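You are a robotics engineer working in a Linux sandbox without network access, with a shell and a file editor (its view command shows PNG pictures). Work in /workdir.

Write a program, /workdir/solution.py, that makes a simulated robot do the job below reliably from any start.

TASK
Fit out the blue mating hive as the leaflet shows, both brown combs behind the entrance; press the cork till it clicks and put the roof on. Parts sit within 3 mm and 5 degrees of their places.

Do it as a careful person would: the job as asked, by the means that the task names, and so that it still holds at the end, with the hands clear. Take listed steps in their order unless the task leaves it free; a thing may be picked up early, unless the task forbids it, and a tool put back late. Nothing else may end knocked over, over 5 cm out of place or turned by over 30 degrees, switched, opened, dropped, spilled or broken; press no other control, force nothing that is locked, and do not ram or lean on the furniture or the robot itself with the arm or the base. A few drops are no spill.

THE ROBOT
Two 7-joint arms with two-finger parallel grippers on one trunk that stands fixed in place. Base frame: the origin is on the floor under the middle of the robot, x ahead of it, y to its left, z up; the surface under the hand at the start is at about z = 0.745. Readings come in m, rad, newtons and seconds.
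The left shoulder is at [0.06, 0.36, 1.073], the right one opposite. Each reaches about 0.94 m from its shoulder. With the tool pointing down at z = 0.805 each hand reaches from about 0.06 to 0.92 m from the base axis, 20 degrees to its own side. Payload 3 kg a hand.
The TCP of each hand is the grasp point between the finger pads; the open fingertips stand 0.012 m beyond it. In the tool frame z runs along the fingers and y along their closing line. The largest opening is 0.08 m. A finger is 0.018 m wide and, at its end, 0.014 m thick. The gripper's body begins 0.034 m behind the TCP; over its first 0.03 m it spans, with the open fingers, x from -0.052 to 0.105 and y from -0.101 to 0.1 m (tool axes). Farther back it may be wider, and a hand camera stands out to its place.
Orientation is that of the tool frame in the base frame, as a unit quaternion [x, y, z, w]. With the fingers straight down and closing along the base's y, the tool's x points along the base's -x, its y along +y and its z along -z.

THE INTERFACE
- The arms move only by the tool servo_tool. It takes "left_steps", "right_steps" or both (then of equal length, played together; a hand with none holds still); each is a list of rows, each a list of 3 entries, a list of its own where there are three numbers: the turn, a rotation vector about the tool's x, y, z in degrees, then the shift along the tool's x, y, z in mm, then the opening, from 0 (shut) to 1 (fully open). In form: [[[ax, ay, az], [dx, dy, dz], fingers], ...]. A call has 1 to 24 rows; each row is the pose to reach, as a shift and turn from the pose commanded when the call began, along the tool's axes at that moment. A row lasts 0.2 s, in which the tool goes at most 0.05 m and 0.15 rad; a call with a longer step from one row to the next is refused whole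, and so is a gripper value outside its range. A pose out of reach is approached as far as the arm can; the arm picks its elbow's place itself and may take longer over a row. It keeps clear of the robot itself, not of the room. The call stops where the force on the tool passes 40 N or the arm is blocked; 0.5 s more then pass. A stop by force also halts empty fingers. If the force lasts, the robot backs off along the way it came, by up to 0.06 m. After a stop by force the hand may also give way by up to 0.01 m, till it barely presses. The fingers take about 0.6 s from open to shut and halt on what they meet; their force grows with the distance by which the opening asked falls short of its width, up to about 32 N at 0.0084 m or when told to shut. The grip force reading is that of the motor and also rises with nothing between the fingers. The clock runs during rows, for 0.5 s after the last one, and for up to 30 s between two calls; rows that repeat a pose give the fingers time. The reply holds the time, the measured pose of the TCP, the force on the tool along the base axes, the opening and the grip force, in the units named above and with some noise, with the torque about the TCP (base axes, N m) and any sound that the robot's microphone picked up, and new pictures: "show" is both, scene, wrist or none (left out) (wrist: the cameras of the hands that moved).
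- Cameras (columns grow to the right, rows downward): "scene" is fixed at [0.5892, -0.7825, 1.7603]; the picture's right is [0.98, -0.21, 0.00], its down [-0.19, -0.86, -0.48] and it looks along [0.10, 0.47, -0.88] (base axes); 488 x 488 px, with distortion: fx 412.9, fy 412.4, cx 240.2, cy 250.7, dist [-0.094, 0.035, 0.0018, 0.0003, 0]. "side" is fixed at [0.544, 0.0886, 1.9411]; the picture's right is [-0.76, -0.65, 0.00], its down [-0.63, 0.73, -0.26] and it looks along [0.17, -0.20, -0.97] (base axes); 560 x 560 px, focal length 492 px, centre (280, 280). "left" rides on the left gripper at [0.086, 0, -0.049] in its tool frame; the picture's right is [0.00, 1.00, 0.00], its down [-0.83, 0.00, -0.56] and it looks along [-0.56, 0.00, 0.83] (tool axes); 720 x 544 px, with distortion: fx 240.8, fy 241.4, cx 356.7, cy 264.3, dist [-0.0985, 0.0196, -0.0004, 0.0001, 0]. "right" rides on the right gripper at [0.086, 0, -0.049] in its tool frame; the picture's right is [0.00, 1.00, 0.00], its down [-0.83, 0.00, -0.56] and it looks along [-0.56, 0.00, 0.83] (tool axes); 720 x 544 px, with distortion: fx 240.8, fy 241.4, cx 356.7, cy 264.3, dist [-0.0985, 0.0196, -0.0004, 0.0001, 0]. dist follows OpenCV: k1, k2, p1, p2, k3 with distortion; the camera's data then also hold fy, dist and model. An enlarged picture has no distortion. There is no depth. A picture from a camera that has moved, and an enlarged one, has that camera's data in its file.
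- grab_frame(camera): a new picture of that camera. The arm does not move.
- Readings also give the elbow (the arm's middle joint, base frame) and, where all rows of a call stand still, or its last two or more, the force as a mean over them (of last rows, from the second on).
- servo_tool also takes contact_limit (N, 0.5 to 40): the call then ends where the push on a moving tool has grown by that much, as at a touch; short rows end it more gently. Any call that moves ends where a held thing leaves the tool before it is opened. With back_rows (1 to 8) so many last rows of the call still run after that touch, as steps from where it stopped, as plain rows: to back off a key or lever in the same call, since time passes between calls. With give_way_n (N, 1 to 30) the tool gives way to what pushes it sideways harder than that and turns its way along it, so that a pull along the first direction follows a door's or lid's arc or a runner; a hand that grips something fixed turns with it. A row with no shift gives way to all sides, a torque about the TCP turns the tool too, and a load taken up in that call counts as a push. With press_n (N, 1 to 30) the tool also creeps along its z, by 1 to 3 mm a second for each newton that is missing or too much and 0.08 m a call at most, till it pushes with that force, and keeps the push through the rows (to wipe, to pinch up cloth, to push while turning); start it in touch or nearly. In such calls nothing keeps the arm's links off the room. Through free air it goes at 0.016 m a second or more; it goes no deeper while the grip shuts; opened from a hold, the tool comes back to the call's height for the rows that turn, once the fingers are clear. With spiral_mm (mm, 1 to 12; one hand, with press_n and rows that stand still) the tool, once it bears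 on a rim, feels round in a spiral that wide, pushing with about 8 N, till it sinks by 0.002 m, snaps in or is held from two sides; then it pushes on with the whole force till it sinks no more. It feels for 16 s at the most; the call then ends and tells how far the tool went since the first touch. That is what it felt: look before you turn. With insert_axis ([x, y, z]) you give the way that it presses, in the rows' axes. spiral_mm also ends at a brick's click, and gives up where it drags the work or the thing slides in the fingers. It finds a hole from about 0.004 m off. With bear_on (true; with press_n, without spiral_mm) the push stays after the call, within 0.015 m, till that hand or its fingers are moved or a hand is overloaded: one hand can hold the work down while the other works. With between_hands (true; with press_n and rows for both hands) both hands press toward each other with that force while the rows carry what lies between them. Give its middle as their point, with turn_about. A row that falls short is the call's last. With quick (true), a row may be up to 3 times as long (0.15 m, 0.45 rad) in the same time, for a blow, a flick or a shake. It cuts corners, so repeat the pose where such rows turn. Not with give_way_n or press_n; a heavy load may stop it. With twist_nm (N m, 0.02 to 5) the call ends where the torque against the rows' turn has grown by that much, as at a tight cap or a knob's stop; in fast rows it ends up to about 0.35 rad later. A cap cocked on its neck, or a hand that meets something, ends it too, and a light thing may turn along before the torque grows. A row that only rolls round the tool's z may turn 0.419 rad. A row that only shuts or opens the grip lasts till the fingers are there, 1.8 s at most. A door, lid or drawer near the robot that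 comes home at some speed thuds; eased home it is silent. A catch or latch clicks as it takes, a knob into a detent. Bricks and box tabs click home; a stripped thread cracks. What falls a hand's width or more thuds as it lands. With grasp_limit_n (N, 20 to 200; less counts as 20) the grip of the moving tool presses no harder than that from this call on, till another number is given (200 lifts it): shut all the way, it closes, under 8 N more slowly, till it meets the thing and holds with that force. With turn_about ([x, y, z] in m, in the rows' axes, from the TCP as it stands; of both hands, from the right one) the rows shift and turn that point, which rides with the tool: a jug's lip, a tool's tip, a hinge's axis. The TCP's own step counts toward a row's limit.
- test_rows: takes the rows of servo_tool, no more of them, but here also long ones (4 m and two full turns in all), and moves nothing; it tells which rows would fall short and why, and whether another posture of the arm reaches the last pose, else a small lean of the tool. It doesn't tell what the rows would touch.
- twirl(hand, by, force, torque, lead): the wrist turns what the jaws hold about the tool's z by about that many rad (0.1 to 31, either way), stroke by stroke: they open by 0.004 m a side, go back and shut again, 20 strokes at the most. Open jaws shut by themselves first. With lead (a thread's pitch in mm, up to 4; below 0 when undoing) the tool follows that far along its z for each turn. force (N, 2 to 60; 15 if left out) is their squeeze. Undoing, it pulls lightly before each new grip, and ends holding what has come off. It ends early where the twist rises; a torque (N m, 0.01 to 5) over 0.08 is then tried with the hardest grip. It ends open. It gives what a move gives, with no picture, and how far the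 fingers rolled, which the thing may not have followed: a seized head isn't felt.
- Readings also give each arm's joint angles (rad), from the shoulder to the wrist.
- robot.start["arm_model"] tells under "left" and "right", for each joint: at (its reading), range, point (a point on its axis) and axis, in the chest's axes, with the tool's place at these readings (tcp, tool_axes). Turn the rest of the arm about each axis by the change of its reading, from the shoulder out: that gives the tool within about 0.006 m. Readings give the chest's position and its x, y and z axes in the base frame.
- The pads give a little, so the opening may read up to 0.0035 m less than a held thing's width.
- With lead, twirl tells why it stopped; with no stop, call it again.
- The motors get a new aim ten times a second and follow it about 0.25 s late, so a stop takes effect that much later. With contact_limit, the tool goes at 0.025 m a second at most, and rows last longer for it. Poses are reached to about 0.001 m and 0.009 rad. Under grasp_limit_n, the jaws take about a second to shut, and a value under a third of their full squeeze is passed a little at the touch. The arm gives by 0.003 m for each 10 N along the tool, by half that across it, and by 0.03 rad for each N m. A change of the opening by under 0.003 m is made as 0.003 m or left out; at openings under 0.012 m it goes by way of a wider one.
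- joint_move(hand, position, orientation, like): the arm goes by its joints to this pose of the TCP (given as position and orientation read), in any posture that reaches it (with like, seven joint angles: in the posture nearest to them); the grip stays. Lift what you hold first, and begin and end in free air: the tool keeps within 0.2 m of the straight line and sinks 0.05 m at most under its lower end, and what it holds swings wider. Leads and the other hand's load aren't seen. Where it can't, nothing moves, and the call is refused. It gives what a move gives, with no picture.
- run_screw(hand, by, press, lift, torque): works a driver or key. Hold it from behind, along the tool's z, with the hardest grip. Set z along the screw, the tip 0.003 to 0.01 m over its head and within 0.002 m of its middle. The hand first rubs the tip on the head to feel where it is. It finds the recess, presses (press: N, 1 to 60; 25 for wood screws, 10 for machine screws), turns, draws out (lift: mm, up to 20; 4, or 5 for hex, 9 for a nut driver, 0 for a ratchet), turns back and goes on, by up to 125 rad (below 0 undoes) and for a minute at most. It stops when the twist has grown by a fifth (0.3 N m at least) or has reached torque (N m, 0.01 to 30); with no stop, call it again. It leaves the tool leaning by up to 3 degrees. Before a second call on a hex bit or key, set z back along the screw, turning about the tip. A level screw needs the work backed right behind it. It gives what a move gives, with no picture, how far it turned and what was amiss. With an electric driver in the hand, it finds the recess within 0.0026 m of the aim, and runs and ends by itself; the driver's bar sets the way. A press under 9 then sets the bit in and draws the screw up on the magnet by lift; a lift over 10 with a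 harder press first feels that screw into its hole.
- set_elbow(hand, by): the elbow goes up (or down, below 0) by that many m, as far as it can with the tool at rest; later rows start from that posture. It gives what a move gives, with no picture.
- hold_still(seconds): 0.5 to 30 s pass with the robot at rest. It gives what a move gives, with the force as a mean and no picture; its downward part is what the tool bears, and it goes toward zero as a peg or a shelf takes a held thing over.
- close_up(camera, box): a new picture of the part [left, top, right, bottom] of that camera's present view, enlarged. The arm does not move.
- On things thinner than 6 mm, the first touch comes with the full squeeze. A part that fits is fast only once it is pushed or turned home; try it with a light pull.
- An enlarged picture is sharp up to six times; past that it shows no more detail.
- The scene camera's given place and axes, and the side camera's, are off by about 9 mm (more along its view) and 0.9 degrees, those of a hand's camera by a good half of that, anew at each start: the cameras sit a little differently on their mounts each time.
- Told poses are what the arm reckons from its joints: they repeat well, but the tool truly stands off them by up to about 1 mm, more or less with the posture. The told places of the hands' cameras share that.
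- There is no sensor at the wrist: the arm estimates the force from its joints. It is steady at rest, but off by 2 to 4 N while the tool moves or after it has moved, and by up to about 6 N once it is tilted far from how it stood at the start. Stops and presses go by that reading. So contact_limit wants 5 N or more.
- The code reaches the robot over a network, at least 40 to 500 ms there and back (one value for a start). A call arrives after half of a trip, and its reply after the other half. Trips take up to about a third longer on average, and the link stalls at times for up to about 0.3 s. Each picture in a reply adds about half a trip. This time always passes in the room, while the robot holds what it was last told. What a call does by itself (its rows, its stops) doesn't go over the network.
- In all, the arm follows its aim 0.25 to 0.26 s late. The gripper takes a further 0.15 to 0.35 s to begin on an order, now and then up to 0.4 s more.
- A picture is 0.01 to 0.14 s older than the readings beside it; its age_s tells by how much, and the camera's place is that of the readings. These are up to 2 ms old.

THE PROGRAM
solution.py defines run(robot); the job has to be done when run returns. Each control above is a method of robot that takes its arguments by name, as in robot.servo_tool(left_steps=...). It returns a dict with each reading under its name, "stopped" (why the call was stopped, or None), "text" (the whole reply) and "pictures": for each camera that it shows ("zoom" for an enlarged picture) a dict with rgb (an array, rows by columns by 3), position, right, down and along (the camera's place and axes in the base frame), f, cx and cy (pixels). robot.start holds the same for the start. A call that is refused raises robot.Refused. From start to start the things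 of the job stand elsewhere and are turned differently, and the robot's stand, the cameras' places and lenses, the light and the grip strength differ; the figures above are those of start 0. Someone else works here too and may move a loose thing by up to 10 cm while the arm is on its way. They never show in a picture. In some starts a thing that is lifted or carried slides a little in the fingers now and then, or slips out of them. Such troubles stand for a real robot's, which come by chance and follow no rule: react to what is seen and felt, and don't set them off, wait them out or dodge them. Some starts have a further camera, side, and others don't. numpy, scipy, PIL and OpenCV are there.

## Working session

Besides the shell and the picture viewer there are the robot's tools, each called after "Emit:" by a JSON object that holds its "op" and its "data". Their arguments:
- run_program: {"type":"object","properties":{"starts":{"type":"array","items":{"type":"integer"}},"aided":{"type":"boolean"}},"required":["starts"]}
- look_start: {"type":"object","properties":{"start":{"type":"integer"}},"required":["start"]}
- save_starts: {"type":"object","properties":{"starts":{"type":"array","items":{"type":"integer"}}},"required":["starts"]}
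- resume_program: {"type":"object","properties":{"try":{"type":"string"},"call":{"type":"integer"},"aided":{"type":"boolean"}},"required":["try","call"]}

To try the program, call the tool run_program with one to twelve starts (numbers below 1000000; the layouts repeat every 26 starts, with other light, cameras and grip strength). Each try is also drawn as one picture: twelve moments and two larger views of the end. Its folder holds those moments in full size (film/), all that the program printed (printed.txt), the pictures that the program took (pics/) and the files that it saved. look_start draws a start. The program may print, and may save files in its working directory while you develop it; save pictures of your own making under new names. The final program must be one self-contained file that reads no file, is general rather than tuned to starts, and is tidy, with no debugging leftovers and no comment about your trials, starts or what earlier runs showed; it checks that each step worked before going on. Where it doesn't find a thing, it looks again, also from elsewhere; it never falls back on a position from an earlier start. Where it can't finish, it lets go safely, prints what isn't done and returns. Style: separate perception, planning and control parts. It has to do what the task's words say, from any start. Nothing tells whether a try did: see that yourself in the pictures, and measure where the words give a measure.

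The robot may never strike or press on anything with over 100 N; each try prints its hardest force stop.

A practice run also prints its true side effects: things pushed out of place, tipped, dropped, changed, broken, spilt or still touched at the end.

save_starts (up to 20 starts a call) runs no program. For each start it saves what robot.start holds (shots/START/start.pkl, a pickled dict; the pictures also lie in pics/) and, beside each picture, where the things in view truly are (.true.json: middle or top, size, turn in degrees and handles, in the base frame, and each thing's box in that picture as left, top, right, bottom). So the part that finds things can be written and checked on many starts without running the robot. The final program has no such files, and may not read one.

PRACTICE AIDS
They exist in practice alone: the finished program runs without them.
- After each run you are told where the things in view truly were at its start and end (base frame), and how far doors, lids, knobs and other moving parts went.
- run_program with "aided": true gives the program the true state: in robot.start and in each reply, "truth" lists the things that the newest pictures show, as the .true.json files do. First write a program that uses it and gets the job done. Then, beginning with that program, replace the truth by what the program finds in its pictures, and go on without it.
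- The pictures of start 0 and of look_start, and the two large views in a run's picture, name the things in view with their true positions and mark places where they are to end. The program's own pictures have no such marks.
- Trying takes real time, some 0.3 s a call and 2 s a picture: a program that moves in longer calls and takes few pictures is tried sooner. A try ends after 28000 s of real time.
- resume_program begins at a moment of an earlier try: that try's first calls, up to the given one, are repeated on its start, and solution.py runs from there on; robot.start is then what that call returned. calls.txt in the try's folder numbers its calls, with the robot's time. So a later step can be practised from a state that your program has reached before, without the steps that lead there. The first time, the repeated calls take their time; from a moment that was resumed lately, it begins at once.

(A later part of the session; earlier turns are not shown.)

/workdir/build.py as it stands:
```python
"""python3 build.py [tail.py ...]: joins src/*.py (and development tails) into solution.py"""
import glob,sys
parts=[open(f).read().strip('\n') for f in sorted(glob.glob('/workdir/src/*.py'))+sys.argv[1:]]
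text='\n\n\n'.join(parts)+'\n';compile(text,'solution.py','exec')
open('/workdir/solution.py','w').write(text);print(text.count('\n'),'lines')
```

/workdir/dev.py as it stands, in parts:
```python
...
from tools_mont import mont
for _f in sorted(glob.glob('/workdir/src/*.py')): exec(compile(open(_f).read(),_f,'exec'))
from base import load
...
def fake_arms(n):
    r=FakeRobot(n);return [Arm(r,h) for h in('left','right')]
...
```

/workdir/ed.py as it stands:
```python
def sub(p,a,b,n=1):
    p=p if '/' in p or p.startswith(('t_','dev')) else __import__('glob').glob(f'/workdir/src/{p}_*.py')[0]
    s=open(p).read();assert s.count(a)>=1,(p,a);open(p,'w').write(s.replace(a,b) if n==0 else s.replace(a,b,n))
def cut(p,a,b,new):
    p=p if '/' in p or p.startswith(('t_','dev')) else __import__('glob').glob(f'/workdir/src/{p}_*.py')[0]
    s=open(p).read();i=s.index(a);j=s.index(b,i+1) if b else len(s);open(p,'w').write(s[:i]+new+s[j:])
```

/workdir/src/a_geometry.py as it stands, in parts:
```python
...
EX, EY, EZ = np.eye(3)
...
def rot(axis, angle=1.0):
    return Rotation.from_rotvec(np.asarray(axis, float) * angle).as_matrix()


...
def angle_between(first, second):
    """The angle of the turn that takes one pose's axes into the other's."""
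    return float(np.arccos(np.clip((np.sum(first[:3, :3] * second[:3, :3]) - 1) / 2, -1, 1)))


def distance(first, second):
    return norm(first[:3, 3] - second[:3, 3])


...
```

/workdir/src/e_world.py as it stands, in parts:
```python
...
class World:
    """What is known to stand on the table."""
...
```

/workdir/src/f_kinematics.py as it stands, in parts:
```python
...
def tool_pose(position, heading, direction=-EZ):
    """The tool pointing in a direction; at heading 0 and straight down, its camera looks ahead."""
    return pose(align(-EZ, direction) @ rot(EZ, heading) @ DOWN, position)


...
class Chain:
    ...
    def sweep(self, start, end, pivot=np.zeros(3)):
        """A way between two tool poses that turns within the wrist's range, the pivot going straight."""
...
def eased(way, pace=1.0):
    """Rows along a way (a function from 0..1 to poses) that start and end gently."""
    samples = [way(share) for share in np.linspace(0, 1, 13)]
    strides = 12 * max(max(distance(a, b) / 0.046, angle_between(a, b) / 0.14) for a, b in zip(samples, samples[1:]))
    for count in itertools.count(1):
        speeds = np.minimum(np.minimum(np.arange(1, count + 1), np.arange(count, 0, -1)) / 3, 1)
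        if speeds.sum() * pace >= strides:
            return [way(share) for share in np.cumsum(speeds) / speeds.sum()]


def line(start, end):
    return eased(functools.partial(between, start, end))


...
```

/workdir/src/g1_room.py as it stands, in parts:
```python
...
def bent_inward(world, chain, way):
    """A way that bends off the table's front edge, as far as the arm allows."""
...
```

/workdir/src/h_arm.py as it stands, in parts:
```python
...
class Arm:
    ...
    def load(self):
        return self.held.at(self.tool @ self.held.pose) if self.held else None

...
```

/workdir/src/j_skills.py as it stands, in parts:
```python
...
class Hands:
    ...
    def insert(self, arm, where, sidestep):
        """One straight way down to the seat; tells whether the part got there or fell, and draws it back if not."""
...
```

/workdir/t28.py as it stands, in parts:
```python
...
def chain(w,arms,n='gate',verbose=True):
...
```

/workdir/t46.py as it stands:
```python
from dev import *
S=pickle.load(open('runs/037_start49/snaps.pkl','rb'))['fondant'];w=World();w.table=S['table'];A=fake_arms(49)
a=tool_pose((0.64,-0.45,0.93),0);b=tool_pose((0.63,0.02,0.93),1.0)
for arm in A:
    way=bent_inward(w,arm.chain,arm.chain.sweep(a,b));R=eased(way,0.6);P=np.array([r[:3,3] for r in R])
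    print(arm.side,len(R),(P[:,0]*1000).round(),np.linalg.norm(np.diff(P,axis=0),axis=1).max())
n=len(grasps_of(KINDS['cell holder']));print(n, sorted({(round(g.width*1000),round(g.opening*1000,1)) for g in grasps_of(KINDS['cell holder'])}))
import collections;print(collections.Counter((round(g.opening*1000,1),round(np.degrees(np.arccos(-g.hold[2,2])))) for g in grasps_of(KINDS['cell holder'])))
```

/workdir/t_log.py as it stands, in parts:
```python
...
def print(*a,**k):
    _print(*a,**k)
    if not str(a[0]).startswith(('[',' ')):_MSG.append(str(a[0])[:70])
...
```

```bash
cd /workdir; cat > /tmp/e5.py <<'EOF'
import sys; sys.path.insert(0,'/workdir')
from ed import *
cut('f','    samples = [way(share) for share in np.linspace(0, 1, 13)]','def line(','''    shares = np.linspace(0, 1, 25)
    samples = [way(share) for share in shares]
    strides = np.cumsum([0] + [max(distance(a, b) / 0.046, angle_between(a, b) / 0.14, 1e-6)
                               for a, b in zip(samples, samples[1:])])
    for count in itertools.count(1):
        speeds = np.minimum(np.minimum(np.arange(1, count + 1), np.arange(count, 0, -1)) / 3, 1)
        if speeds.sum() * pace >= strides[-1]:
            return [way(share) for share in np.interp(np.cumsum(speeds) / speeds.sum(), strides / strides[-1], shares)]


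''')
EOF
python3 /tmp/e5.py; python3 t46.py | head -2; cat > t47.py <<'EOF'
from dev import *
A=fake_arms(49);rng=np.random.default_rng(0);worst=np.zeros(2)
S=pickle.load(open('runs/037_start49/snaps.pkl','rb'))['fondant'];w=World();w.table=S['table']
def rp():
    d=rot(EZ,rng.uniform(0,7))@rot(EY,rng.uniform(0,1)*rng.integers(2))@-EZ
    return tool_pose((rng.uniform(.55,.85),rng.uniform(-.6,.1),.95),rng.uniform(-2.5,2.5),d)
for k in range(300):
    a,b=rp(),rp()
    if k%3==0:b[:3,3]=a[:3,3]+rng.normal(0,.02,3)
    way=A[1].chain.sweep(a,b)
    for R in (eased(way),eased(bent_inward(w,A[1].chain,way),.6),line(a,b)):
        R=[a]+R;assert np.allclose(R[-1],b,atol=1e-6)
        worst=np.maximum(worst,[max(distance(p,q) for p,q in zip(R,R[1:])),max(angle_between(p,q) for p,q in zip(R,R[1:]))])
print(worst,len(line(a,a)))
EOF
python3 t47.py; awk 'length>120{print FILENAME": "FNR}' src/*.py; cat src/g4_tight.py
```

```text
left 20 [640. 639. 639. 638. 638. 637. 637. 636. 636. 635. 634. 634. 633. 633. 632. 632. 631. 631. 630. 630.] 0.026117020607873742
right 22 [649. 663. 682. 700. 710. 710. 710. 710. 710. 710. 710. 710. 710. 710. 710. 710. 709. 691. 672. 653. 640. 630.] 0.027840447446490835
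[0.046 0.14 ] 1
# ======================================================================================
# Planning, part 5: drawing a part out of a tight spot by a rough grasp, and setting it down
# ======================================================================================

DRAW = 60 * MM      # this far the part is drawn back along the fingers before it is lifted
SURE_DRAW = 4.0     # a rough grasp that costs more is the last resort


def rough_grasps(body, turn):
    """Grasps with the tool turned like this, by which the jaws would shut on two opposite spots of a thing."""
    solid, into = body.solid, inverse(turn) @ body.pose
    skin = apply(into, solid.skin(solid.radius / 20))
    sturdy = Solid(piece for piece in solid.pieces if piece.material not in DELICATE)
    delicate = sturdy.gaps(solid.skin(solid.radius / 20), 1 * MM) > 0.5 * MM
    tips = np.vstack([apply(into, solid.skin(solid.radius / 4))[:, ::2] + (0, depth * MM) for depth in (0, 5)])
    tips = np.unique(np.round(tips / (2 * MM)), axis=0) * 2 * MM
    aside, behind = np.abs(skin[:, 0] - tips[:, :1]), tips[:, 1:] - skin[:, 2]
    lane = (aside < 9.5 * MM) & (behind > -1 * MM)
    pad = (aside < 6.5 * MM) & (behind > 2.5 * MM) & (behind < 18 * MM)
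    for k in np.flatnonzero(pad.any(1)):
        low, high = skin[lane[k], 1].min(), skin[lane[k], 1].max()
        touched = [pad[k] & (np.abs(skin[:, 1] - end) < 1.2 * MM) for end in (low, high)]
        if touched[0].any() and touched[1].any() and 2 * MM < high - low < 60 * MM:
            spots = [skin[side] for side in touched]
            skew = norm((spots[0].mean(0) - spots[1].mean(0))[::2]) / (high - low)
            if skew < 0.5:
                hold = inverse(into) @ shift(tips[k, 0], (low + high) / 2, tips[k, 1] - 11.8 * MM)
                shallow = ramp(tips[k, 1] - max(spot[:, 2].min() for spot in spots), 9 * MM, 3 * MM)
                gently = delicate[touched[0] | touched[1]].any()
                yield Grasp(hold, high - low, high - low + 7 * MM, 4 * skew + 2 * shallow + 5 * gently, DRAW, 1.0,
                            20 if gently else 200)


@functools.lru_cache(maxsize=None)
def slabs_of(*pieces):
    """Boxes that hold these pieces and all behind them: the low and the high corner across, and the front."""
    slabs = []
    for piece in pieces:
        skin, extent = Solid([piece]).skin(2 * MM), -np.inf
        for front in np.arange(piece.points[:, 2].max(), piece.points[:, 2].min() + 0.1 * MM, -4 * MM):
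            part = skin[skin[:, 2] > front - 4.1 * MM, :2]
            if np.ptp(part, axis=0).sum() > extent + 3 * MM:
                slabs.append([None, None, front])
                extent = np.ptp(part, axis=0).sum()
            slabs[-1][:2] = part.min(0), part.max(0)
    return slabs


class Shaft:
    """How deep the gripper, turned one way, can come in along its fingers, at each place across them."""
    CELL, HALF = np.array([1, 2]) * MM, np.array([230, 130])
    ACROSS = (np.stack(np.indices(2 * HALF), -1) - HALF) * CELL

    def __init__(self, turn, obstacles):
        self.into, fingers = inverse(turn), finger_solid(0).pieces
        depths = ((TABLE - turn[2, 3] - self.ACROSS @ turn[2, :2]) / turn[2, 2]).astype(np.float32)
        local = apply(self.into, obstacles)
        np.minimum.at(depths, self.cells(local), local[:, 2].astype(np.float32))
        self.palm, *self.fingers = (functools.reduce(np.minimum, (self.sunk(depths, *slab) for slab in slabs_of(*part)))
                                    for part in (PALM.pieces, fingers[:3], fingers[3:]))

    def cells(self, local):
        cells = np.clip(np.rint(local[..., :2] / self.CELL).astype(int) + self.HALF, 0, 2 * self.HALF - 1)
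        return cells[..., 0], cells[..., 1]

    def sunk(self, depths, low, high, front):
        low, high = np.floor(low / self.CELL).astype(int), np.ceil(high / self.CELL).astype(int)
        return np.roll(cv2.erode(depths, np.ones(high - low + 1), anchor=(0, 0)), -low, (0, 1)) - front

    def free(self, points, opening, margin=0.0):
        """Whether the TCP can come to these points, also if it is off by the margin."""
        result = True
        for aside in {-margin, margin}:
            local = apply(self.into, points) + (aside, 0, 0.5 * MM + margin / 2)
            spread = np.multiply.outer(opening / 2, EY)
            for depths, offset in ((self.palm, 0), (self.fingers[0], -spread), (self.fingers[1], spread)):
                result = result & (depths[self.cells(local + offset)] > local[..., 2])
        return result


class Nook:
    """The surroundings of a thing that is hard to get at, and the ways in which the nearest tool may be turned."""

    def __init__(self, world, arms, name, failed):
        self.body = body = world[name]
        others = world.without(name, *world.riders(name))
        self.relief, self.arm = Relief(others), min(arms, key=lambda arm: arm.chain.span(body.middle))
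        self.others = [other for other in others if norm(other.middle - body.middle) < other.solid.radius + 0.25]
        skins = np.vstack([np.empty((0, 3)), *(apply(other.pose, other.solid.skin(3 * MM)) for other in self.others)])
        self.obstacles = skins[(np.linalg.norm(skins - body.middle, axis=1) < 0.25) & (skins[:, 2] > TABLE + 4 * MM)]
        turns = np.array([tool_pose(body.middle, heading) @ pose(rot(EY, lean))
                          for heading in headings_of(world) for lean in np.arange(-42, 43, 6) * DEG])
        self.turns = [(turn, strain + 2 * sum(angle_between(turn, body.pose @ old.hold) < 20 * DEG for old in failed))
                      for turn, strain in zip(turns, self.arm.chain.strain(turns)) if strain < np.inf]

    def can_come(self, tool, opening, *onward):
        """Whether the arm can come down behind this pose, and reach it and the further ones."""
        back = tool @ shift(z=-DRAW)
        return (self.relief.gripper_rise(back[None], opening, 1)[0] <= 0
                and self.arm.chain.reaches(np.array([at_least(back, CARRY_LEVEL), tool, *onward]), self.relief).all())

    def can_draw(self, grasp):
        """Whether the thing has room to come out along the fingers, and to be lifted from there."""
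        body = self.body
        tools = np.array([body.pose @ grasp.hold @ shift(z=-back) for back in np.linspace(0, DRAW, 5)])
        load = apply(inverse(grasp.hold), body.solid.skin(body.solid.radius / 8))
        return (self.relief.rise(tools[-1:], load, 2)[0] <= 0 and self.can_come(tools[0], grasp.opening)
                and least_gap(apply_all(tools[1:], load), self.others) > -2 * MM)


def plan_drawing_out(world, arms, name, failed):
    """The best rough grasp of a thing, as a leg with no place to go to; or None."""
    nook, body, legs = Nook(world, arms, name, failed), world[name], []
    for turn, strain in nook.turns:
        grasps = list(rough_grasps(body, turn))
        if grasps:
            shaft, points = Shaft(turn, nook.obstacles), apply(body.pose, [grasp.hold[:3, 3] for grasp in grasps])
            widths, openings = np.array([(grasp.width, grasp.opening) for grasp in grasps]).T
            free = shaft.free(points, widths) & shaft.free(points, openings)
            costs = strain + 2 * ~shaft.free(points, openings, 2 * MM)
            legs += [Leg(grasps[k].cost + costs[k], nook.arm, grasps[k], body.pose, None) for k in np.flatnonzero(free)]
    return next((leg for leg in sorted(legs, key=lambda leg: leg.cost) if nook.can_draw(leg.grasp)), None)


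@dataclass
class Shove:
    """A push with the side of a fingertip, or of both: the tool's pose behind the thing, and its way from there."""
    cost: float
    arm: object
    tool: np.ndarray
    opening: float
    way: np.ndarray


def shoves_along(nook, turn, ways, costs):
    """The best few pushes of a thing along these ways with the tool turned like this."""
    body, radius, step = nook.body, nook.body.solid.radius, 2 * MM
    skin = apply(body.pose, body.solid.skin(2 * MM))
    shaft, touching = Shaft(turn, nook.obstacles), Shaft(turn, skin)
    which, aside, height, finger = (grid.ravel() for grid in np.meshgrid(
        np.arange(len(ways)), np.linspace(-0.75, 0.75, 19), np.array([2, 6, 10]) * MM, (-1, 0, 1)))
    ahead, left, lengths = unit(ways)[which], np.cross(EZ, unit(ways))[which], np.linalg.norm(ways, axis=1)[which]
    closing, openings = turn[:3, 1], WIDEST * np.abs(finger)
    costs = (costs[which] + 4 * np.abs(aside) + height / (6 * MM) + 0.5 * np.abs(finger)
             + 3 * np.abs((ahead @ closing) * (left @ closing)))
    tips = np.r_[body.middle[:2], skin[:, 2].min() + 9 * MM * norm(turn[:2, 2])] + height[:, None] * EZ
    lanes = (tips + radius * aside[:, None] * left - 11.8 * MM * turn[:3, 2]
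             - (WIDEST / 2 + 7.5 * MM) * finger[:, None] * closing)

    def free(depths, chosen, along, margin):
        points = lanes[chosen, None] + along[..., None] * ahead[chosen, None]
        return depths.free(points, openings[chosen, None], margin)
    chosen = np.flatnonzero(free(shaft, slice(None), np.zeros(1), 0)[:, 0])
    run_up = np.arange(-radius - 30 * MM, 0, step)
    first = (~free(touching, chosen, run_up, 1.5 * MM)).argmax(1) - 2
    chosen, starts = chosen[first >= 0], run_up[first[first >= 0]]
    along = starts[:, None] + np.linspace(0, 1, 22) * (lengths[chosen, None] + 2 * step)
    costs = costs[chosen] + np.where(free(shaft, chosen, along, 0).all(1), 0, np.inf)
    costs += 1.5 * ~free(shaft, chosen, along, 2.5 * MM).all(1)
    for k in np.argsort(costs)[:min(np.isfinite(costs).sum(), 3)]:
        start, end = lanes[chosen[k]] + along[k, [0, -1], None] * ahead[chosen[k]]
        yield Shove(costs[k], nook.arm, pose(turn[:3, :3], start), openings[chosen[k]], end - start)


def plan_shove(world, arms, name, failed):
    """The best push of a thing into more room, or None."""
    nook, best = Nook(world, arms, name, failed), None
    ways, costs = ways_out(world, nook.arm, name, (0.02, 0.045, 0.08))
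    for turn, strain in sorted(nook.turns, key=lambda option: option[1]):
        hopeful = costs + strain < (best.cost if best else np.inf)
        for shove in shoves_along(nook, turn, ways[hopeful], costs[hopeful] + strain) if hopeful.any() else ():
            if (not best or shove.cost < best.cost) and nook.can_come(
                    shove.tool, shove.opening, moved(shove.tool, shove.way)):
                best = shove
    return best


def plan_clearing(world, arms, name, failed):
    """A neighbour without which a thing could be drawn or pushed out, and a leg that lifts it; or None."""
    def way_to(other):
        return norm(world[other].middle - world[name].middle)
    loose = [other for other in world.bodies if other in LEAFLET and other != name and world.root(other) != "hive"
             and KINDS[other].rests and not KINDS[other].lid and way_to(other) < 0.16]
    for other in sorted(loose, key=way_to)[:3]:
        trial, lift = world.copy(), Planner(world, arms, other, LEAFLET[other]).lifting()
        trial.take(other)
        leg = lift and plan_drawing_out(trial, arms, name, failed)
        if lift and ((leg and leg.cost <= SURE_DRAW) or plan_shove(trial, arms, name, failed)):
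            return other, lift
    return None


def tippings(kind, load, tool):
    """Turns of a part in the hand: for each one, how the part would come to rest if it were let go like that."""
    yield np.eye(4), np.eye(4)
    for up in kind.rests:
        whole = pose(align(load.pose[:3, :3] @ up, EZ))
        turns = np.array([between(np.eye(4), whole, share) for share in np.linspace(0, 1, 19)])
        turns = turns[np.flatnonzero(np.r_[True, lean_of(turns[1:] @ tool) < 36 * DEG])[-1]:]
        heights = -apply_all(turns, load.corners - load.middle)[..., 2].min(1)
        if angle_between(turns[0], np.eye(4)) > 20 * DEG and (np.diff(heights) < 0).all():
            yield turns[0], whole


def plan_setting_down(planner, arm):
    """The tool's pose that sets the part in the hand down where, and tipped as, it can best be taken on from."""
    load, options, rated = arm.load, [], []
    for k, (tip, rest) in enumerate(tippings(planner.kind, load, arm.tool)):
        for turn in (pose(rot(EZ, yaw)) for yaw in np.arange(0, 360, 30) * DEG):
            resting = (turn @ rest @ load.pose)[:3, :3]
            for at, cost in level_poses(planner.world, planner.relief, [arm], load.solid, resting):
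                landed = load.at(at)
                let_go = pose((turn @ tip @ load.pose)[:3, :3], landed.middle) @ shift(*-load.solid.centre)
                tool = set_down(load.solid, let_go, landed.corners[:, 2].min() + 1.5 * MM) @ inverse(arm.held.pose)
                rise = max(float(planner.relief.gripper_rise(tool[None], arm.grasp.opening, 1)[0]), 0)
                cost += min(arm.chain.strain(tool[None])[0], 9) + rise / (2 * MM) + 2 * (k > 0)
                options.append((cost, at, moved(tool, EZ * rise)))
    for cost, at, tool in sorted(options, key=lambda option: option[0]):
        if arm.chain.reaches(np.array([tool, at_least(tool, CARRY_LEVEL)]), planner.relief).all():
            taking = planner.costs(planner.taking(at))
            if (taking + planner.endings).min() < REGRASP_COST:
                return tool
            rated.append((cost + min((taking + planner.detours).min(), 60), tool))
    if not rated:
        raise Setback(f"there is no room to set the {load.name} down")
    return min(rated, key=lambda option: option[0])[1]
```

```bash
cd /workdir; python3 build.py t_log.py
```

```text
3141 lines
```

Emit:
{"op": "run_program", "data": {"starts": [50,51,52,53,54,55,56,57,58,59,60,61]}}

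```text
start 50: the program ran to its end; ended at 1087 s after 484 calls; force stops 0; side effects: none; picture: runs/039_start50/film.png
truly, at the start (base frame, m): mating hive body middle [0.71, -0.079, 0.795], turned 133.0 degrees; yellow foundation frame middle [0.778, -0.417, 0.804], turned -85.0 degrees; brown comb frame middle [0.789, -0.546, 0.804], turned -85.0 degrees; brown comb frame middle [0.774, -0.374, 0.804], turned -85.0 degrees; yellow foundation frame middle [0.782, -0.46, 0.804], turned -85.0 degrees; yellow foundation frame middle [0.785, -0.503, 0.804], turned -85.0 degrees; queen excluder middle [0.77, -0.322, 0.799], turned -85.0 degrees; hive feeder middle [0.661, -0.537, 0.799], turned 89.0 degrees; bee fondant middle [0.645, -0.468, 0.79], turned -85.0 degrees; entrance gate middle [0.591, -0.369, 0.782], turned -85.0 degrees; inner cover middle [0.663, 0.244, 0.767], turned -88.0 degrees; queen cell holder middle [0.665, -0.391, 0.784], turned -85.0 degrees; hive roof middle [0.897, 0.232, 0.788], turned 162.0 degrees; feed hole cork middle [0.66, -0.336, 0.794], turned -85.0 degrees; frame board middle [0.715, -0.442, 0.79], turned -85.0 degrees
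truly, at the end (base frame, m): mating hive body middle [0.71, -0.08, 0.795], turned 133.0 degrees; yellow foundation frame middle [0.765, -0.158, 0.799], turned -47.0 degrees; brown comb frame middle [0.721, -0.112, 0.799], turned -47.0 degrees; brown comb frame middle [0.744, -0.134, 0.799], turned -47.0 degrees; yellow foundation frame middle [0.701, -0.087, 0.799], turned -47.0 degrees; yellow foundation frame middle [0.678, -0.065, 0.799], turned -47.0 degrees; queen excluder middle [0.666, -0.051, 0.795], turned -47.0 degrees; hive feeder middle [0.642, -0.026, 0.795], turned 133.0 degrees; bee fondant middle [0.642, -0.026, 0.79], turned -44.0 degrees; entrance gate middle [0.785, -0.074, 0.779], turned 133.0 degrees; inner cover middle [0.701, -0.089, 0.849], turned 133.0 degrees; queen cell holder middle [0.733, -0.124, 0.837], turned -69.0 degrees; hive roof middle [0.7, -0.089, 0.862], turned 133.0 degrees; feed hole cork middle [0.643, -0.028, 0.847], turned -41.0 degrees; frame board middle [0.715, -0.442, 0.79], turned -85.0 degrees
                                                                                                                                                                                                                                                                                                                                                                                                                                                                                                                                                                                                                                                                                                                                                                                                                                                                                                                                                                                                                                                                                                                                                                                                                                                                                                                                                                                      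                                                                                                                                                                                                                                                                                                                                                                                                                                                                                                                                                                                                                                                                                                                                                                                                                                                                                                                                                                                                                                                                                                      cork: the hive is not where it was|cork: the cork did not go in|The hive is fitted out.
[484 2334s] end

start 51: the program ran to its end; ended at 871 s after 399 calls; force stops 0; side effects: none; picture: runs/039_start51/film.png
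truly, at the start (base frame, m): mating hive body middle [0.76, -0.197, 0.795], turned -88.0 degrees; yellow foundation frame middle [0.796, -0.485, 0.804], turned -94.0 degrees; brown comb frame middle [0.787, -0.614, 0.804], turned -94.0 degrees; brown comb frame middle [0.799, -0.442, 0.804], turned -94.0 degrees; yellow foundation frame middle [0.793, -0.528, 0.804], turned -94.0 degrees; yellow foundation frame middle [0.79, -0.571, 0.804], turned -94.0 degrees; queen excluder middle [0.803, -0.389, 0.799], turned -94.0 degrees; hive feeder middle [0.638, -0.629, 0.799], turned 173.0 degrees; bee fondant middle [0.657, -0.514, 0.79], turned -94.0 degrees; entrance gate middle [0.594, -0.361, 0.754], turned -121.0 degrees; inner cover middle [0.634, 0.183, 0.764], turned -100.0 degrees; queen cell holder middle [0.689, -0.441, 0.784], turned -94.0 degrees; hive roof middle [0.874, 0.075, 0.788], turned -93.0 degrees; feed hole cork middle [0.693, -0.386, 0.794], turned -94.0 degrees; hive roof board middle [0.805, 0.199, 0.751], turned -89.0 degrees
truly, at the end (base frame, m): mating hive body middle [0.664, -0.18, 0.795], turned -88.0 degrees; yellow foundation frame middle [0.673, -0.085, 0.799], turned -88.0 degrees; brown comb frame middle [0.675, -0.116, 0.799], turned -88.0 degrees; brown comb frame middle [0.677, -0.149, 0.799], turned -88.0 degrees; yellow foundation frame middle [0.675, -0.18, 0.799], turned -88.0 degrees; yellow foundation frame middle [0.677, -0.213, 0.799], turned -88.0 degrees; queen excluder middle [0.678, -0.231, 0.795], turned -88.0 degrees; hive feeder middle [0.678, -0.265, 0.795], turned 92.0 degrees; bee fondant middle [0.678, -0.263, 0.79], turned -90.0 degrees; entrance gate middle [0.603, -0.135, 0.779], turned -88.0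 degrees; inner cover middle [0.676, -0.18, 0.849], turned -89.0 degrees; queen cell holder middle [0.676, -0.133, 0.837], turned -79.0 degrees; hive roof middle [0.677, -0.178, 0.862], turned -88.0 degrees; feed hole cork middle [0.678, -0.264, 0.847], turned -93.0 degrees; frame board middle [0.729, -0.499, 0.79], turned -94.0 degrees
                                                                                                                                                                                                                                                                                                                                                                                                                                                                                                                                                                                                                                                                                                                                                                                                                                                                                                                                                                                                                                                                                                                                                                                                                                                                                                                                                                                                                                                                                                                                                                                                                                                                                                                                                                                                                                                                                                                                                                                                                                                                                                                                             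                                                                                                                                                                                                                                                                                      excluder: the excluder is not where it was|excluder: the excluder is not where it was|cork: the hive is not where it was|The hive is fitted out.
[399 1893s] end

start 52: the program ran to its end; ended at 518 s after 144 calls; force stops 0; side effects: none; picture: runs/039_start52/film.png
truly, at the start (base frame, m): mating hive body middle [0.718, -0.041, 0.795], turned 115.0 degrees; yellow foundation frame middle [0.808, -0.416, 0.804], turned -87.0 degrees; brown comb frame middle [0.815, -0.545, 0.804], turned -87.0 degrees; brown comb frame middle [0.805, -0.373, 0.804], turned -87.0 degrees; yellow foundation frame middle [0.81, -0.459, 0.804], turned -87.0 degrees; yellow foundation frame middle [0.813, -0.502, 0.804], turned -87.0 degrees; queen excluder middle [0.802, -0.32, 0.799], turned -87.0 degrees; hive feeder middle [0.663, -0.651, 0.77], turned 127.0 degrees; bee fondant middle [0.668, -0.441, 0.79], turned -93.0 degrees; entrance gate middle [0.594, -0.309, 0.751], turned -9.0 degrees; inner cover middle [0.72, 0.27, 0.767], turned -90.0 degrees; queen cell holder middle [0.658, -0.39, 0.78], turned -64.0 degrees; hive roof middle [0.87, 0.27, 0.788], turned -90.0 degrees; feed hole cork middle [0.692, -0.331, 0.794], turned -87.0 degrees; frame board middle [0.744, -0.439, 0.79], turned -87.0 degrees; hive roof board middle [0.8, 0.27, 0.751], turned -90.0 degrees
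truly, at the end (base frame, m): mating hive body middle [0.718, -0.041, 0.795], turned 115.0 degrees; yellow foundation frame middle [0.808, -0.416, 0.804], turned -87.0 degrees; brown comb frame middle [0.815, -0.545, 0.804], turned -87.0 degrees; brown comb frame middle [0.805, -0.373, 0.804], turned -87.0 degrees; yellow foundation frame middle [0.81, -0.459, 0.804], turned -87.0 degrees; yellow foundation frame middle [0.813, -0.502, 0.804], turned -87.0 degrees; queen excluder middle [0.802, -0.32, 0.799], turned -87.0 degrees; hive feeder middle [0.663, -0.215, 0.787], turned -108.0 degrees; bee fondant middle [0.668, -0.441, 0.79], turned -93.0 degrees; entrance gate middle [0.594, -0.309, 0.751], turned -9.0 degrees; inner cover middle [0.72, 0.27, 0.767], turned -90.0 degrees; queen cell holder middle [0.658, -0.39, 0.78], turned -64.0 degrees; hive roof middle [0.87, 0.27, 0.788], turned -90.0 degrees; feed hole cork middle [0.692, -0.331, 0.794], turned -87.0 degrees; frame board middle [0.744, -0.439, 0.79], turned -87.0 degrees
                                                                                                                                                                                                                                                                                                                                                                                                                                                                                                                                                                                                                                                                                                                                                                                                                                                                                                                                                                                                                                                                                                                                                                                                                                                                                                                                                                                            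                                                                                                                                                                                                                                                                                                                                                                                                                                                                                                                                                                                                                                                                                                                                                                       reach|feeder: the right arm did not get there: out of reach|feeder: the right arm did not get there: out of reach|feeder: the right arm did not get there: out of reach|feeder: the right arm did not get there: out of reach|feeder: the right arm did not get there: out of reach|feeder: the right arm did not get there: out of reach|Not done: feeder, fondant, excluder, brown comb 1, brown comb 2, yello
[144 1337s] end

start 53: the program ran to its end; ended at 678 s after 320 calls; force stops 0; side effects: none; picture: runs/039_start53/film.png
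truly, at the start (base frame, m): mating hive body middle [0.699, -0.235, 0.795], turned -14.0 degrees; yellow foundation frame middle [0.795, -0.526, 0.804], turned -90.0 degrees; brown comb frame middle [0.795, -0.655, 0.804], turned -90.0 degrees; brown comb frame middle [0.795, -0.483, 0.804], turned -90.0 degrees; yellow foundation frame middle [0.795, -0.569, 0.804], turned -90.0 degrees; yellow foundation frame middle [0.795, -0.612, 0.804], turned -90.0 degrees; queen excluder middle [0.795, -0.43, 0.799], turned -90.0 degrees; hive feeder middle [0.625, -0.663, 0.799], turned 76.0 degrees; bee fondant middle [0.658, -0.565, 0.79], turned -90.0 degrees; entrance gate middle [0.613, -0.462, 0.782], turned -90.0 degrees; inner cover middle [0.666, 0.03, 0.767], turned 105.0 degrees; queen cell holder middle [0.638, -0.518, 0.766], turned -45.0 degrees; hive roof middle [0.861, 0.108, 0.788], turned -43.0 degrees; feed hole cork middle [0.685, -0.435, 0.794], turned -90.0 degrees; hive roof board middle [0.773, 0.157, 0.751], turned -73.0 degrees; frame board middle [0.73, -0.545, 0.79], turned -90.0 degrees
truly, at the end (base frame, m): mating hive body middle [0.699, -0.235, 0.795], turned -14.0 degrees; yellow foundation frame middle [0.703, -0.223, 0.799], turned -14.0 degrees; brown comb frame middle [0.673, -0.217, 0.799], turned -14.0 degrees; brown comb frame middle [0.642, -0.208, 0.799], turned -14.0 degrees; yellow foundation frame middle [0.735, -0.23, 0.799], turned -14.0 degrees; yellow foundation frame middle [0.61, -0.2, 0.799], turned -14.0 degrees; queen excluder middle [0.752, -0.237, 0.795], turned -14.0 degrees; hive feeder middle [0.786, -0.245, 0.795], turned 166.0 degrees; bee fondant middle [0.786, -0.244, 0.79], turned -14.0 degrees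; entrance gate middle [0.639, -0.281, 0.779], turned -14.0 degrees; inner cover middle [0.703, -0.223, 0.849], turned -15.0 degrees; queen cell holder middle [0.657, -0.212, 0.838], turned 51.0 degrees; hive roof middle [0.703, -0.223, 0.862], turned -14.0 degrees; feed hole cork middle [0.785, -0.245, 0.847], turned -76.0 degrees; frame board middle [0.73, -0.545, 0.79], turned -90.0 degrees
                                                                                                                                                                                                                                                                                                                                                                                                                                                                                                                                                                                                                                                                                                                                                                                                                                                                                                                                                                                                                                                                                                                                                                                                                                                                                                                                                                                                                                                                                                                                                                                                                                                                                                                                                                                                                                                                                                                                                                                                                                                                                   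                                                                                                                                                                                                                                                                                                                                                                                                                                fondant: the fondant is not where it was|The hive is fitted out.
[320 1485s] end

start 54: the program ran to its end; ended at 1384 s after 548 calls; force stops 0; side effects: none; picture: runs/039_start54/film.png
truly, at the start (base frame, m): mating hive body middle [0.726, -0.172, 0.795], turned -107.0 degrees; yellow foundation frame middle [0.791, -0.513, 0.804], turned -91.0 degrees; brown comb frame middle [0.789, -0.642, 0.804], turned -91.0 degrees; brown comb frame middle [0.792, -0.47, 0.804], turned -91.0 degrees; yellow foundation frame middle [0.791, -0.556, 0.804], turned -91.0 degrees; yellow foundation frame middle [0.79, -0.599, 0.804], turned -91.0 degrees; queen excluder middle [0.793, -0.417, 0.799], turned -91.0 degrees; hive feeder middle [0.652, -0.63, 0.799], turned -91.0 degrees; bee fondant middle [0.654, -0.55, 0.79], turned -91.0 degrees; entrance gate middle [0.56, -0.396, 0.758], turned -7.0 degrees; inner cover middle [0.696, 0.098, 0.767], turned 98.0 degrees; queen cell holder middle [0.706, -0.499, 0.784], turned 143.0 degrees; hive roof middle [0.921, 0.078, 0.786], turned 90.0 degrees; feed hole cork middle [0.683, -0.42, 0.794], turned -91.0 degrees; hive roof board middle [0.805, 0.155, 0.751], turned -82.0 degrees
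truly, at the end (base frame, m): mating hive body middle [0.704, -0.16, 0.795], turned -7.0 degrees; yellow foundation frame middle [0.738, -0.153, 0.799], turned -7.0 degrees; brown comb frame middle [0.675, -0.145, 0.799], turned -7.0 degrees; brown comb frame middle [0.643, -0.14, 0.799], turned -7.0 degrees; yellow foundation frame middle [0.706, -0.149, 0.799], turned -7.0 degrees; yellow foundation frame middle [0.611, -0.137, 0.799], turned -7.0 degrees; queen excluder middle [0.757, -0.155, 0.795], turned -7.0 degrees; hive feeder middle [0.79, -0.16, 0.795], turned -7.0 degrees; bee fondant middle [0.789, -0.16, 0.79], turned -7.0 degrees; entrance gate middle [0.649, -0.213, 0.779], turned -7.0 degrees; inner cover middle [0.706, -0.149, 0.849], turned -7.0 degrees; queen cell holder middle [0.66, -0.142, 0.838], turned -6.0 degrees; hive roof middle [0.705, -0.148, 0.862], turned 173.0 degrees; feed hole cork middle [0.79, -0.16, 0.847], turned -90.0 degrees; frame board middle [0.726, -0.531, 0.79], turned -91.0 degrees
                                                                                                                                                                                                                                                                                                                                                                                                                                                                                                                                                                                                                                                                                                                                                                                                                                                                                                                                                                                                                                                                                                                                                                                                                                                                                                                                                                                                      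                                                                                                                                                                                                                                                                                                                                                                                                                                                                                                                                                                                                                                                                                                                                                                                                                                                                                                                                                                                                       inner cover: the inner cover is not where it was|cell holder: the cell holder is not where it was|cell holder: the jaws missed the cell holder|The hive is fitted out.
[548 2561s] end

start 55: the program ran to its end; ended at 858 s after 364 calls; force stops 0; side effects: none; picture: runs/039_start55/film.png
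truly, at the start (base frame, m): mating hive body middle [0.732, -0.141, 0.795], turned -47.0 degrees; yellow foundation frame middle [0.8, -0.481, 0.804], turned -91.0 degrees; brown comb frame middle [0.798, -0.61, 0.804], turned -91.0 degrees; brown comb frame middle [0.801, -0.438, 0.804], turned -91.0 degrees; yellow foundation frame middle [0.799, -0.524, 0.804], turned -91.0 degrees; yellow foundation frame middle [0.799, -0.567, 0.804], turned -91.0 degrees; queen excluder middle [0.801, -0.385, 0.799], turned -91.0 degrees; hive feeder middle [0.661, -0.598, 0.799], turned -91.0 degrees; bee fondant middle [0.645, -0.493, 0.79], turned -105.0 degrees; entrance gate middle [0.621, -0.345, 0.757], turned 0.0 degrees; inner cover middle [0.69, 0.178, 0.767], turned 100.0 degrees; queen cell holder middle [0.658, -0.428, 0.78], turned 177.0 degrees; hive roof middle [0.93, 0.184, 0.788], turned 39.0 degrees; feed hole cork middle [0.691, -0.388, 0.794], turned -91.0 degrees; hive roof board middle [0.8, 0.22, 0.751], turned -90.0 degrees
truly, at the end (base frame, m): mating hive body middle [0.733, -0.14, 0.795], turned -48.0 degrees; yellow foundation frame middle [0.766, -0.156, 0.799], turned -48.0 degrees; brown comb frame middle [0.701, -0.085, 0.799], turned -48.0 degrees; brown comb frame middle [0.723, -0.108, 0.799], turned -48.0 degrees; yellow foundation frame middle [0.678, -0.061, 0.799], turned -48.0 degrees; yellow foundation frame middle [0.742, -0.133, 0.799], turned -48.0 degrees; queen excluder middle [0.777, -0.17, 0.795], turned -48.0 degrees; hive feeder middle [0.8, -0.196, 0.795], turned -48.0 degrees; bee fondant middle [0.8, -0.195, 0.79], turned -47.0 degrees; entrance gate middle [0.658, -0.146, 0.779], turned -48.0 degrees; inner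 cover middle [0.742, -0.134, 0.849], turned -48.0 degrees; queen cell holder middle [0.711, -0.099, 0.838], turned -167.0 degrees; hive roof middle [0.742, -0.133, 0.862], turned -48.0 degrees; feed hole cork middle [0.799, -0.196, 0.847], turned -42.0 degrees; frame board middle [0.735, -0.499, 0.79], turned -91.0 degrees
                                                                                                                                                                                                                                                                                                                                                                                                                                                                                                                                                                                                                                                                                                                                                                                                                                                                                                                                                                                                                                                                                                                                                                                                                                                                                                                                                                                                                                                                                                                                                                                                                                                                                                                                                                                                                                                                                                                                                                                                                                                                                                                                                          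                                                                                                                                                                                                                                                                                                                                                                                                  The hive is fitted out.
[364 1816s] end

start 56: the program ran to its end; ended at 759 s after 320 calls; force stops 0; side effects: none; picture: runs/039_start56/film.png
truly, at the start (base frame, m): mating hive body middle [0.693, -0.219, 0.795], turned 58.0 degrees; yellow foundation frame middle [0.795, -0.526, 0.804], turned -90.0 degrees; brown comb frame middle [0.795, -0.655, 0.804], turned -90.0 degrees; brown comb frame middle [0.795, -0.483, 0.804], turned -90.0 degrees; yellow foundation frame middle [0.795, -0.569, 0.804], turned -90.0 degrees; yellow foundation frame middle [0.795, -0.612, 0.804], turned -90.0 degrees; queen excluder middle [0.795, -0.43, 0.799], turned -90.0 degrees; hive feeder middle [0.658, -0.645, 0.799], turned -90.0 degrees; bee fondant middle [0.642, -0.57, 0.79], turned -59.0 degrees; entrance gate middle [0.611, -0.44, 0.783], turned 67.0 degrees; inner cover middle [0.645, 0.062, 0.767], turned -40.0 degrees; queen cell holder middle [0.685, -0.49, 0.784], turned -90.0 degrees; hive roof middle [0.907, 0.128, 0.786], turned -92.0 degrees; feed hole cork middle [0.685, -0.435, 0.794], turned -90.0 degrees; hive roof board middle [0.772, 0.133, 0.751], turned -85.0 degrees
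truly, at the end (base frame, m): mating hive body middle [0.674, -0.176, 0.795], turned -12.0 degrees; yellow foundation frame middle [0.678, -0.163, 0.799], turned -12.0 degrees; brown comb frame middle [0.647, -0.156, 0.799], turned -12.0 degrees; brown comb frame middle [0.616, -0.15, 0.799], turned -12.0 degrees; yellow foundation frame middle [0.71, -0.171, 0.799], turned -13.0 degrees; yellow foundation frame middle [0.585, -0.143, 0.799], turned -12.0 degrees; queen excluder middle [0.728, -0.175, 0.795], turned -12.0 degrees; hive feeder middle [0.761, -0.182, 0.795], turned -13.0 degrees; bee fondant middle [0.762, -0.184, 0.79], turned -13.0 degrees; entrance gate middle [0.616, -0.223, 0.779], turned -12.0 degrees; inner cover middle [0.678, -0.164, 0.849], turned -12.0 degrees; queen cell holder middle [0.631, -0.155, 0.837], turned -60.0 degrees; hive roof middle [0.677, -0.164, 0.862], turned -12.0 degrees; feed hole cork middle [0.76, -0.182, 0.847], turned -73.0 degrees; frame board middle [0.73, -0.545, 0.79], turned -90.0 degrees
                                                                                                                                                                                                                                                                                                                                                                                                                                                                                                                                                                                                                                                                                                                                                                                                                                                                                                                                                                                                                                                                                                                                                                                                                                                                                                                                                                                      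                                                                                                                                                                                                                                                                                                                                                                                                                                                                                                                                                                                                                                                                                                                                                                                                                                                                                                                                                                                                                                                                                                                                                                      The hive is fitted out.
[320 1646s] end

start 57: the program ran to its end; ended at 1054 s after 478 calls; force stops 0; side effects: none; picture: runs/039_start57/film.png
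truly, at the start (base frame, m): mating hive body middle [0.772, -0.145, 0.795], turned 72.0 degrees; yellow foundation frame middle [0.784, -0.475, 0.804], turned -85.0 degrees; brown comb frame middle [0.797, -0.604, 0.804], turned -85.0 degrees; brown comb frame middle [0.78, -0.433, 0.804], turned -85.0 degrees; yellow foundation frame middle [0.789, -0.518, 0.804], turned -85.0 degrees; yellow foundation frame middle [0.793, -0.561, 0.804], turned -85.0 degrees; queen excluder middle [0.775, -0.38, 0.799], turned -85.0 degrees; hive feeder middle [0.659, -0.607, 0.799], turned -85.0 degrees; bee fondant middle [0.652, -0.527, 0.79], turned -85.0 degrees; entrance gate middle [0.569, -0.45, 0.754], turned 15.0 degrees; inner cover middle [0.64, 0.194, 0.765], turned 92.0 degrees; queen cell holder middle [0.672, -0.45, 0.784], turned -85.0 degrees; hive roof middle [0.898, 0.195, 0.788], turned 1.0 degrees; feed hole cork middle [0.666, -0.395, 0.794], turned -85.0 degrees; hive roof board middle [0.8, 0.22, 0.751], turned -90.0 degrees
truly, at the end (base frame, m): mating hive body middle [0.656, -0.124, 0.795], turned 72.0 degrees; yellow foundation frame middle [0.654, -0.089, 0.799], turned -108.0 degrees; brown comb frame middle [0.634, -0.149, 0.799], turned -108.0 degrees; brown comb frame middle [0.625, -0.18, 0.799], turned -108.0 degrees; yellow foundation frame middle [0.615, -0.211, 0.799], turned -108.0 degrees; yellow foundation frame middle [0.644, -0.119, 0.799], turned -108.0 degrees; queen excluder middle [0.659, -0.07, 0.795], turned -108.0 degrees; hive feeder middle [0.669, -0.038, 0.795], turned -108.0 degrees; bee fondant middle [0.668, -0.038, 0.79], turned -109.0 degrees; entrance gate middle [0.698, -0.186, 0.779], turned 72.0 degrees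; inner cover middle [0.644, -0.122, 0.849], turned 73.0 degrees; queen cell holder middle [0.63, -0.167, 0.837], turned -54.0 degrees; hive roof middle [0.644, -0.12, 0.862], turned -108.0 degrees; feed hole cork middle [0.669, -0.041, 0.847], turned -54.0 degrees; frame board middle [0.722, -0.5, 0.79], turned -85.0 degrees
                                                                                                                                                                                                                                                                                                                                                                                                                                                                                                                                                                                                                                                                                                                                                                                                                                                                                                                                                                                                                                                                                                                                                                                                                                                                                                                                                                                                                                                                                                                                                                                                                                                                                                                                                                                                                                                                                                                                                                                                                                                                                                                                                        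                                                                                                                                                                                                                                                                                                                   gate: the gate did not go in|gate: the right arm did not get there: out of reach|The hive is fitted out.
[478 2131s] end

start 58: the program ran to its end; ended at 952 s after 402 calls; force stops 0; side effects: none; picture: runs/039_start58/film.png
truly, at the start (base frame, m): mating hive body middle [0.753, -0.089, 0.795], turned -15.0 degrees; yellow foundation frame middle [0.845, -0.426, 0.804], turned -90.0 degrees; brown comb frame middle [0.845, -0.555, 0.804], turned -90.0 degrees; brown comb frame middle [0.845, -0.383, 0.804], turned -90.0 degrees; yellow foundation frame middle [0.845, -0.469, 0.804], turned -90.0 degrees; yellow foundation frame middle [0.845, -0.512, 0.804], turned -90.0 degrees; queen excluder middle [0.845, -0.33, 0.799], turned -90.0 degrees; hive feeder middle [0.672, -0.552, 0.799], turned -80.0 degrees; bee fondant middle [0.708, -0.465, 0.79], turned -90.0 degrees; entrance gate middle [0.632, -0.335, 0.758], turned -146.0 degrees; inner cover middle [0.703, 0.193, 0.767], turned -119.0 degrees; queen cell holder middle [0.76, -0.55, 0.78], turned 173.0 degrees; hive roof middle [0.925, 0.249, 0.788], turned -94.0 degrees; feed hole cork middle [0.735, -0.335, 0.794], turned -90.0 degrees; frame board middle [0.78, -0.445, 0.79], turned -90.0 degrees; hive roof board middle [0.855, 0.253, 0.751], turned -94.0 degrees
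truly, at the end (base frame, m): mating hive body middle [0.754, -0.089, 0.795], turned -15.0 degrees; yellow foundation frame middle [0.666, -0.053, 0.799], turned -15.0 degrees; brown comb frame middle [0.727, -0.07, 0.799], turned -15.0 degrees; brown comb frame middle [0.697, -0.061, 0.799], turned -15.0 degrees; yellow foundation frame middle [0.79, -0.085, 0.799], turned -16.0 degrees; yellow foundation frame middle [0.758, -0.077, 0.799], turned -15.0 degrees; queen excluder middle [0.808, -0.09, 0.795], turned -15.0 degrees; hive feeder middle [0.84, -0.101, 0.795], turned -15.0 degrees; bee fondant middle [0.84, -0.101, 0.79], turned -15.0 degrees; entrance gate middle [0.694, -0.134, 0.779], turned -15.0 degrees; inner cover middle [0.757, -0.077, 0.849], turned -15.0 degrees; queen cell holder middle [0.711, -0.066, 0.838], turned -126.0 degrees; hive roof middle [0.758, -0.077, 0.862], turned -16.0 degrees; feed hole cork middle [0.839, -0.099, 0.847], turned -108.0 degrees; frame board middle [0.78, -0.445, 0.79], turned -90.0 degrees
                                                                                                                                                                                                                                                                                                                                                                                                                                                                                                                                                                                                                                                                                                                                                                                                                                                                                                                                                                                                                                                                                                                                                                                                                                                                                                                                                                                      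                                                                                                                                                                                                                                                                                                                                                                                                                                                                                                                                                                                                                                                                                                                                                                                                                                                                                                                                                                                                                                                                                                                                                                      The hive is fitted out.
[402 1931s] end

start 59: the program ran to its end; ended at 933 s after 379 calls; force stops 0; side effects: none; picture: runs/039_start59/film.png
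truly, at the start (base frame, m): mating hive body middle [0.801, -0.195, 0.795], turned 21.0 degrees; yellow foundation frame middle [0.838, -0.483, 0.804], turned -87.0 degrees; brown comb frame middle [0.845, -0.612, 0.804], turned -87.0 degrees; brown comb frame middle [0.836, -0.44, 0.804], turned -87.0 degrees; yellow foundation frame middle [0.841, -0.526, 0.804], turned -87.0 degrees; yellow foundation frame middle [0.843, -0.569, 0.804], turned -87.0 degrees; queen excluder middle [0.833, -0.387, 0.799], turned -87.0 degrees; hive feeder middle [0.717, -0.637, 0.799], turned 98.0 degrees; bee fondant middle [0.704, -0.529, 0.79], turned -87.0 degrees; entrance gate middle [0.653, -0.429, 0.782], turned -87.0 degrees; inner cover middle [0.703, 0.061, 0.765], turned 67.0 degrees; queen cell holder middle [0.757, -0.492, 0.766], turned -161.0 degrees; hive roof middle [0.932, 0.149, 0.788], turned -77.0 degrees; feed hole cork middle [0.724, -0.398, 0.794], turned -87.0 degrees; frame board middle [0.775, -0.505, 0.79], turned -87.0 degrees
truly, at the end (base frame, m): mating hive body middle [0.745, -0.22, 0.795], turned -24.0 degrees; yellow foundation frame middle [0.781, -0.221, 0.799], turned -24.0 degrees; brown comb frame middle [0.721, -0.197, 0.799], turned -24.0 degrees; brown comb frame middle [0.692, -0.183, 0.799], turned -24.0 degrees; yellow foundation frame middle [0.663, -0.171, 0.799], turned -24.0 degrees; yellow foundation frame middle [0.75, -0.21, 0.799], turned -24.0 degrees; queen excluder middle [0.797, -0.23, 0.795], turned -24.0 degrees; hive feeder middle [0.829, -0.243, 0.795], turned 156.0 degrees; bee fondant middle [0.829, -0.243, 0.79], turned -25.0 degrees; entrance gate middle [0.679, -0.255, 0.779], turned -23.0 degrees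; inner cover middle [0.749, -0.208, 0.849], turned -24.0 degrees; queen cell holder middle [0.706, -0.188, 0.837], turned 1.0 degrees; hive roof middle [0.75, -0.209, 0.862], turned -23.0 degrees; feed hole cork middle [0.826, -0.242, 0.847], turned -88.0 degrees; frame board middle [0.775, -0.506, 0.79], turned -87.0 degrees
                                                                                                                                                                                                                                                                                                                                                                                                                                                                                                                                                                                                                                                                                                                                                                                                                                                                                                                                                                                                                                                                                                                                                                                                                                                                                                                                                                                                                                                                                                                                                                                                                                                                                                                                                                                                                                                                                                                                                                                                                                                                                                                                                       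                                                                                                                                                                                                                                                                                                                                                              feeder: the feeder is not where it was|The hive is fitted out.
[379 1850s] end

start 60: the program ran to its end; ended at 1010 s after 359 calls; force stops 0; side effects: none; picture: runs/039_start60/film.png
truly, at the start (base frame, m): mating hive body middle [0.832, -0.11, 0.795], turned 107.0 degrees; yellow foundation frame middle [0.845, -0.426, 0.804], turned -90.0 degrees; brown comb frame middle [0.845, -0.555, 0.804], turned -90.0 degrees; brown comb frame middle [0.845, -0.383, 0.804], turned -90.0 degrees; yellow foundation frame middle [0.845, -0.469, 0.804], turned -90.0 degrees; yellow foundation frame middle [0.845, -0.512, 0.804], turned -90.0 degrees; queen excluder middle [0.845, -0.331, 0.799], turned -90.0 degrees; hive feeder middle [0.73, -0.563, 0.799], turned 5.0 degrees; bee fondant middle [0.676, -0.46, 0.79], turned 114.0 degrees; entrance gate middle [0.632, -0.392, 0.754], turned 173.0 degrees; inner cover middle [0.738, 0.255, 0.767], turned 75.0 degrees; queen cell holder middle [0.777, -0.432, 0.766], turned -134.0 degrees; hive roof middle [0.92, 0.27, 0.788], turned -90.0 degrees; feed hole cork middle [0.735, -0.335, 0.794], turned -90.0 degrees
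truly, at the end (base frame, m): mating hive body middle [0.832, -0.111, 0.795], turned 107.0 degrees; yellow foundation frame middle [0.82, -0.114, 0.799], turned -73.0 degrees; brown comb frame middle [0.828, -0.145, 0.799], turned -73.0 degrees; brown comb frame middle [0.839, -0.175, 0.799], turned -73.0 degrees; yellow foundation frame middle [0.811, -0.083, 0.799], turned -73.0 degrees; yellow foundation frame middle [0.848, -0.206, 0.799], turned -73.0 degrees; queen excluder middle [0.806, -0.065, 0.795], turned -73.0 degrees; hive feeder middle [0.796, -0.033, 0.795], turned -73.0 degrees; bee fondant middle [0.796, -0.032, 0.79], turned 108.0 degrees; entrance gate middle [0.63, -0.54, 0.754], turned 177.0 degrees; inner cover middle [0.738, 0.255, 0.767], turned 75.0 degrees; queen cell holder middle [0.777, -0.432, 0.766], turned -134.0 degrees; hive roof middle [0.92, 0.27, 0.788], turned -90.0 degrees; feed hole cork middle [0.735, -0.335, 0.794], turned -90.0 degrees; frame board middle [0.78, -0.445, 0.79], turned -90.0 degrees
                                                                                                                                                                                                                                                                                                                                                                                                                                                                                                                                                                                                                                                                                                                                                                                                                                                                                                                                                                                                                                                                                                                                                                                                                                                                                                                                                                                          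                                                                                                                                                                                                                                                                                                                                                                                                                                                                                                                                                                                                                                                                                                                                                                         n get at it|gate: no hand can get at it|gate: no hand can get at it|gate: no hand can get at it|gate: no hand can get at it|gate: no hand can get at it|gate: no hand can get at it|gate: no hand can get at it|gate: no hand can get at it|gate: no hand can get at it|gate: no hand can get at it|gate: no hand can get at it|gate: no hand can get at it|Not done: gate, inner cover, cell holder, cork, roof
[359 1889s] end

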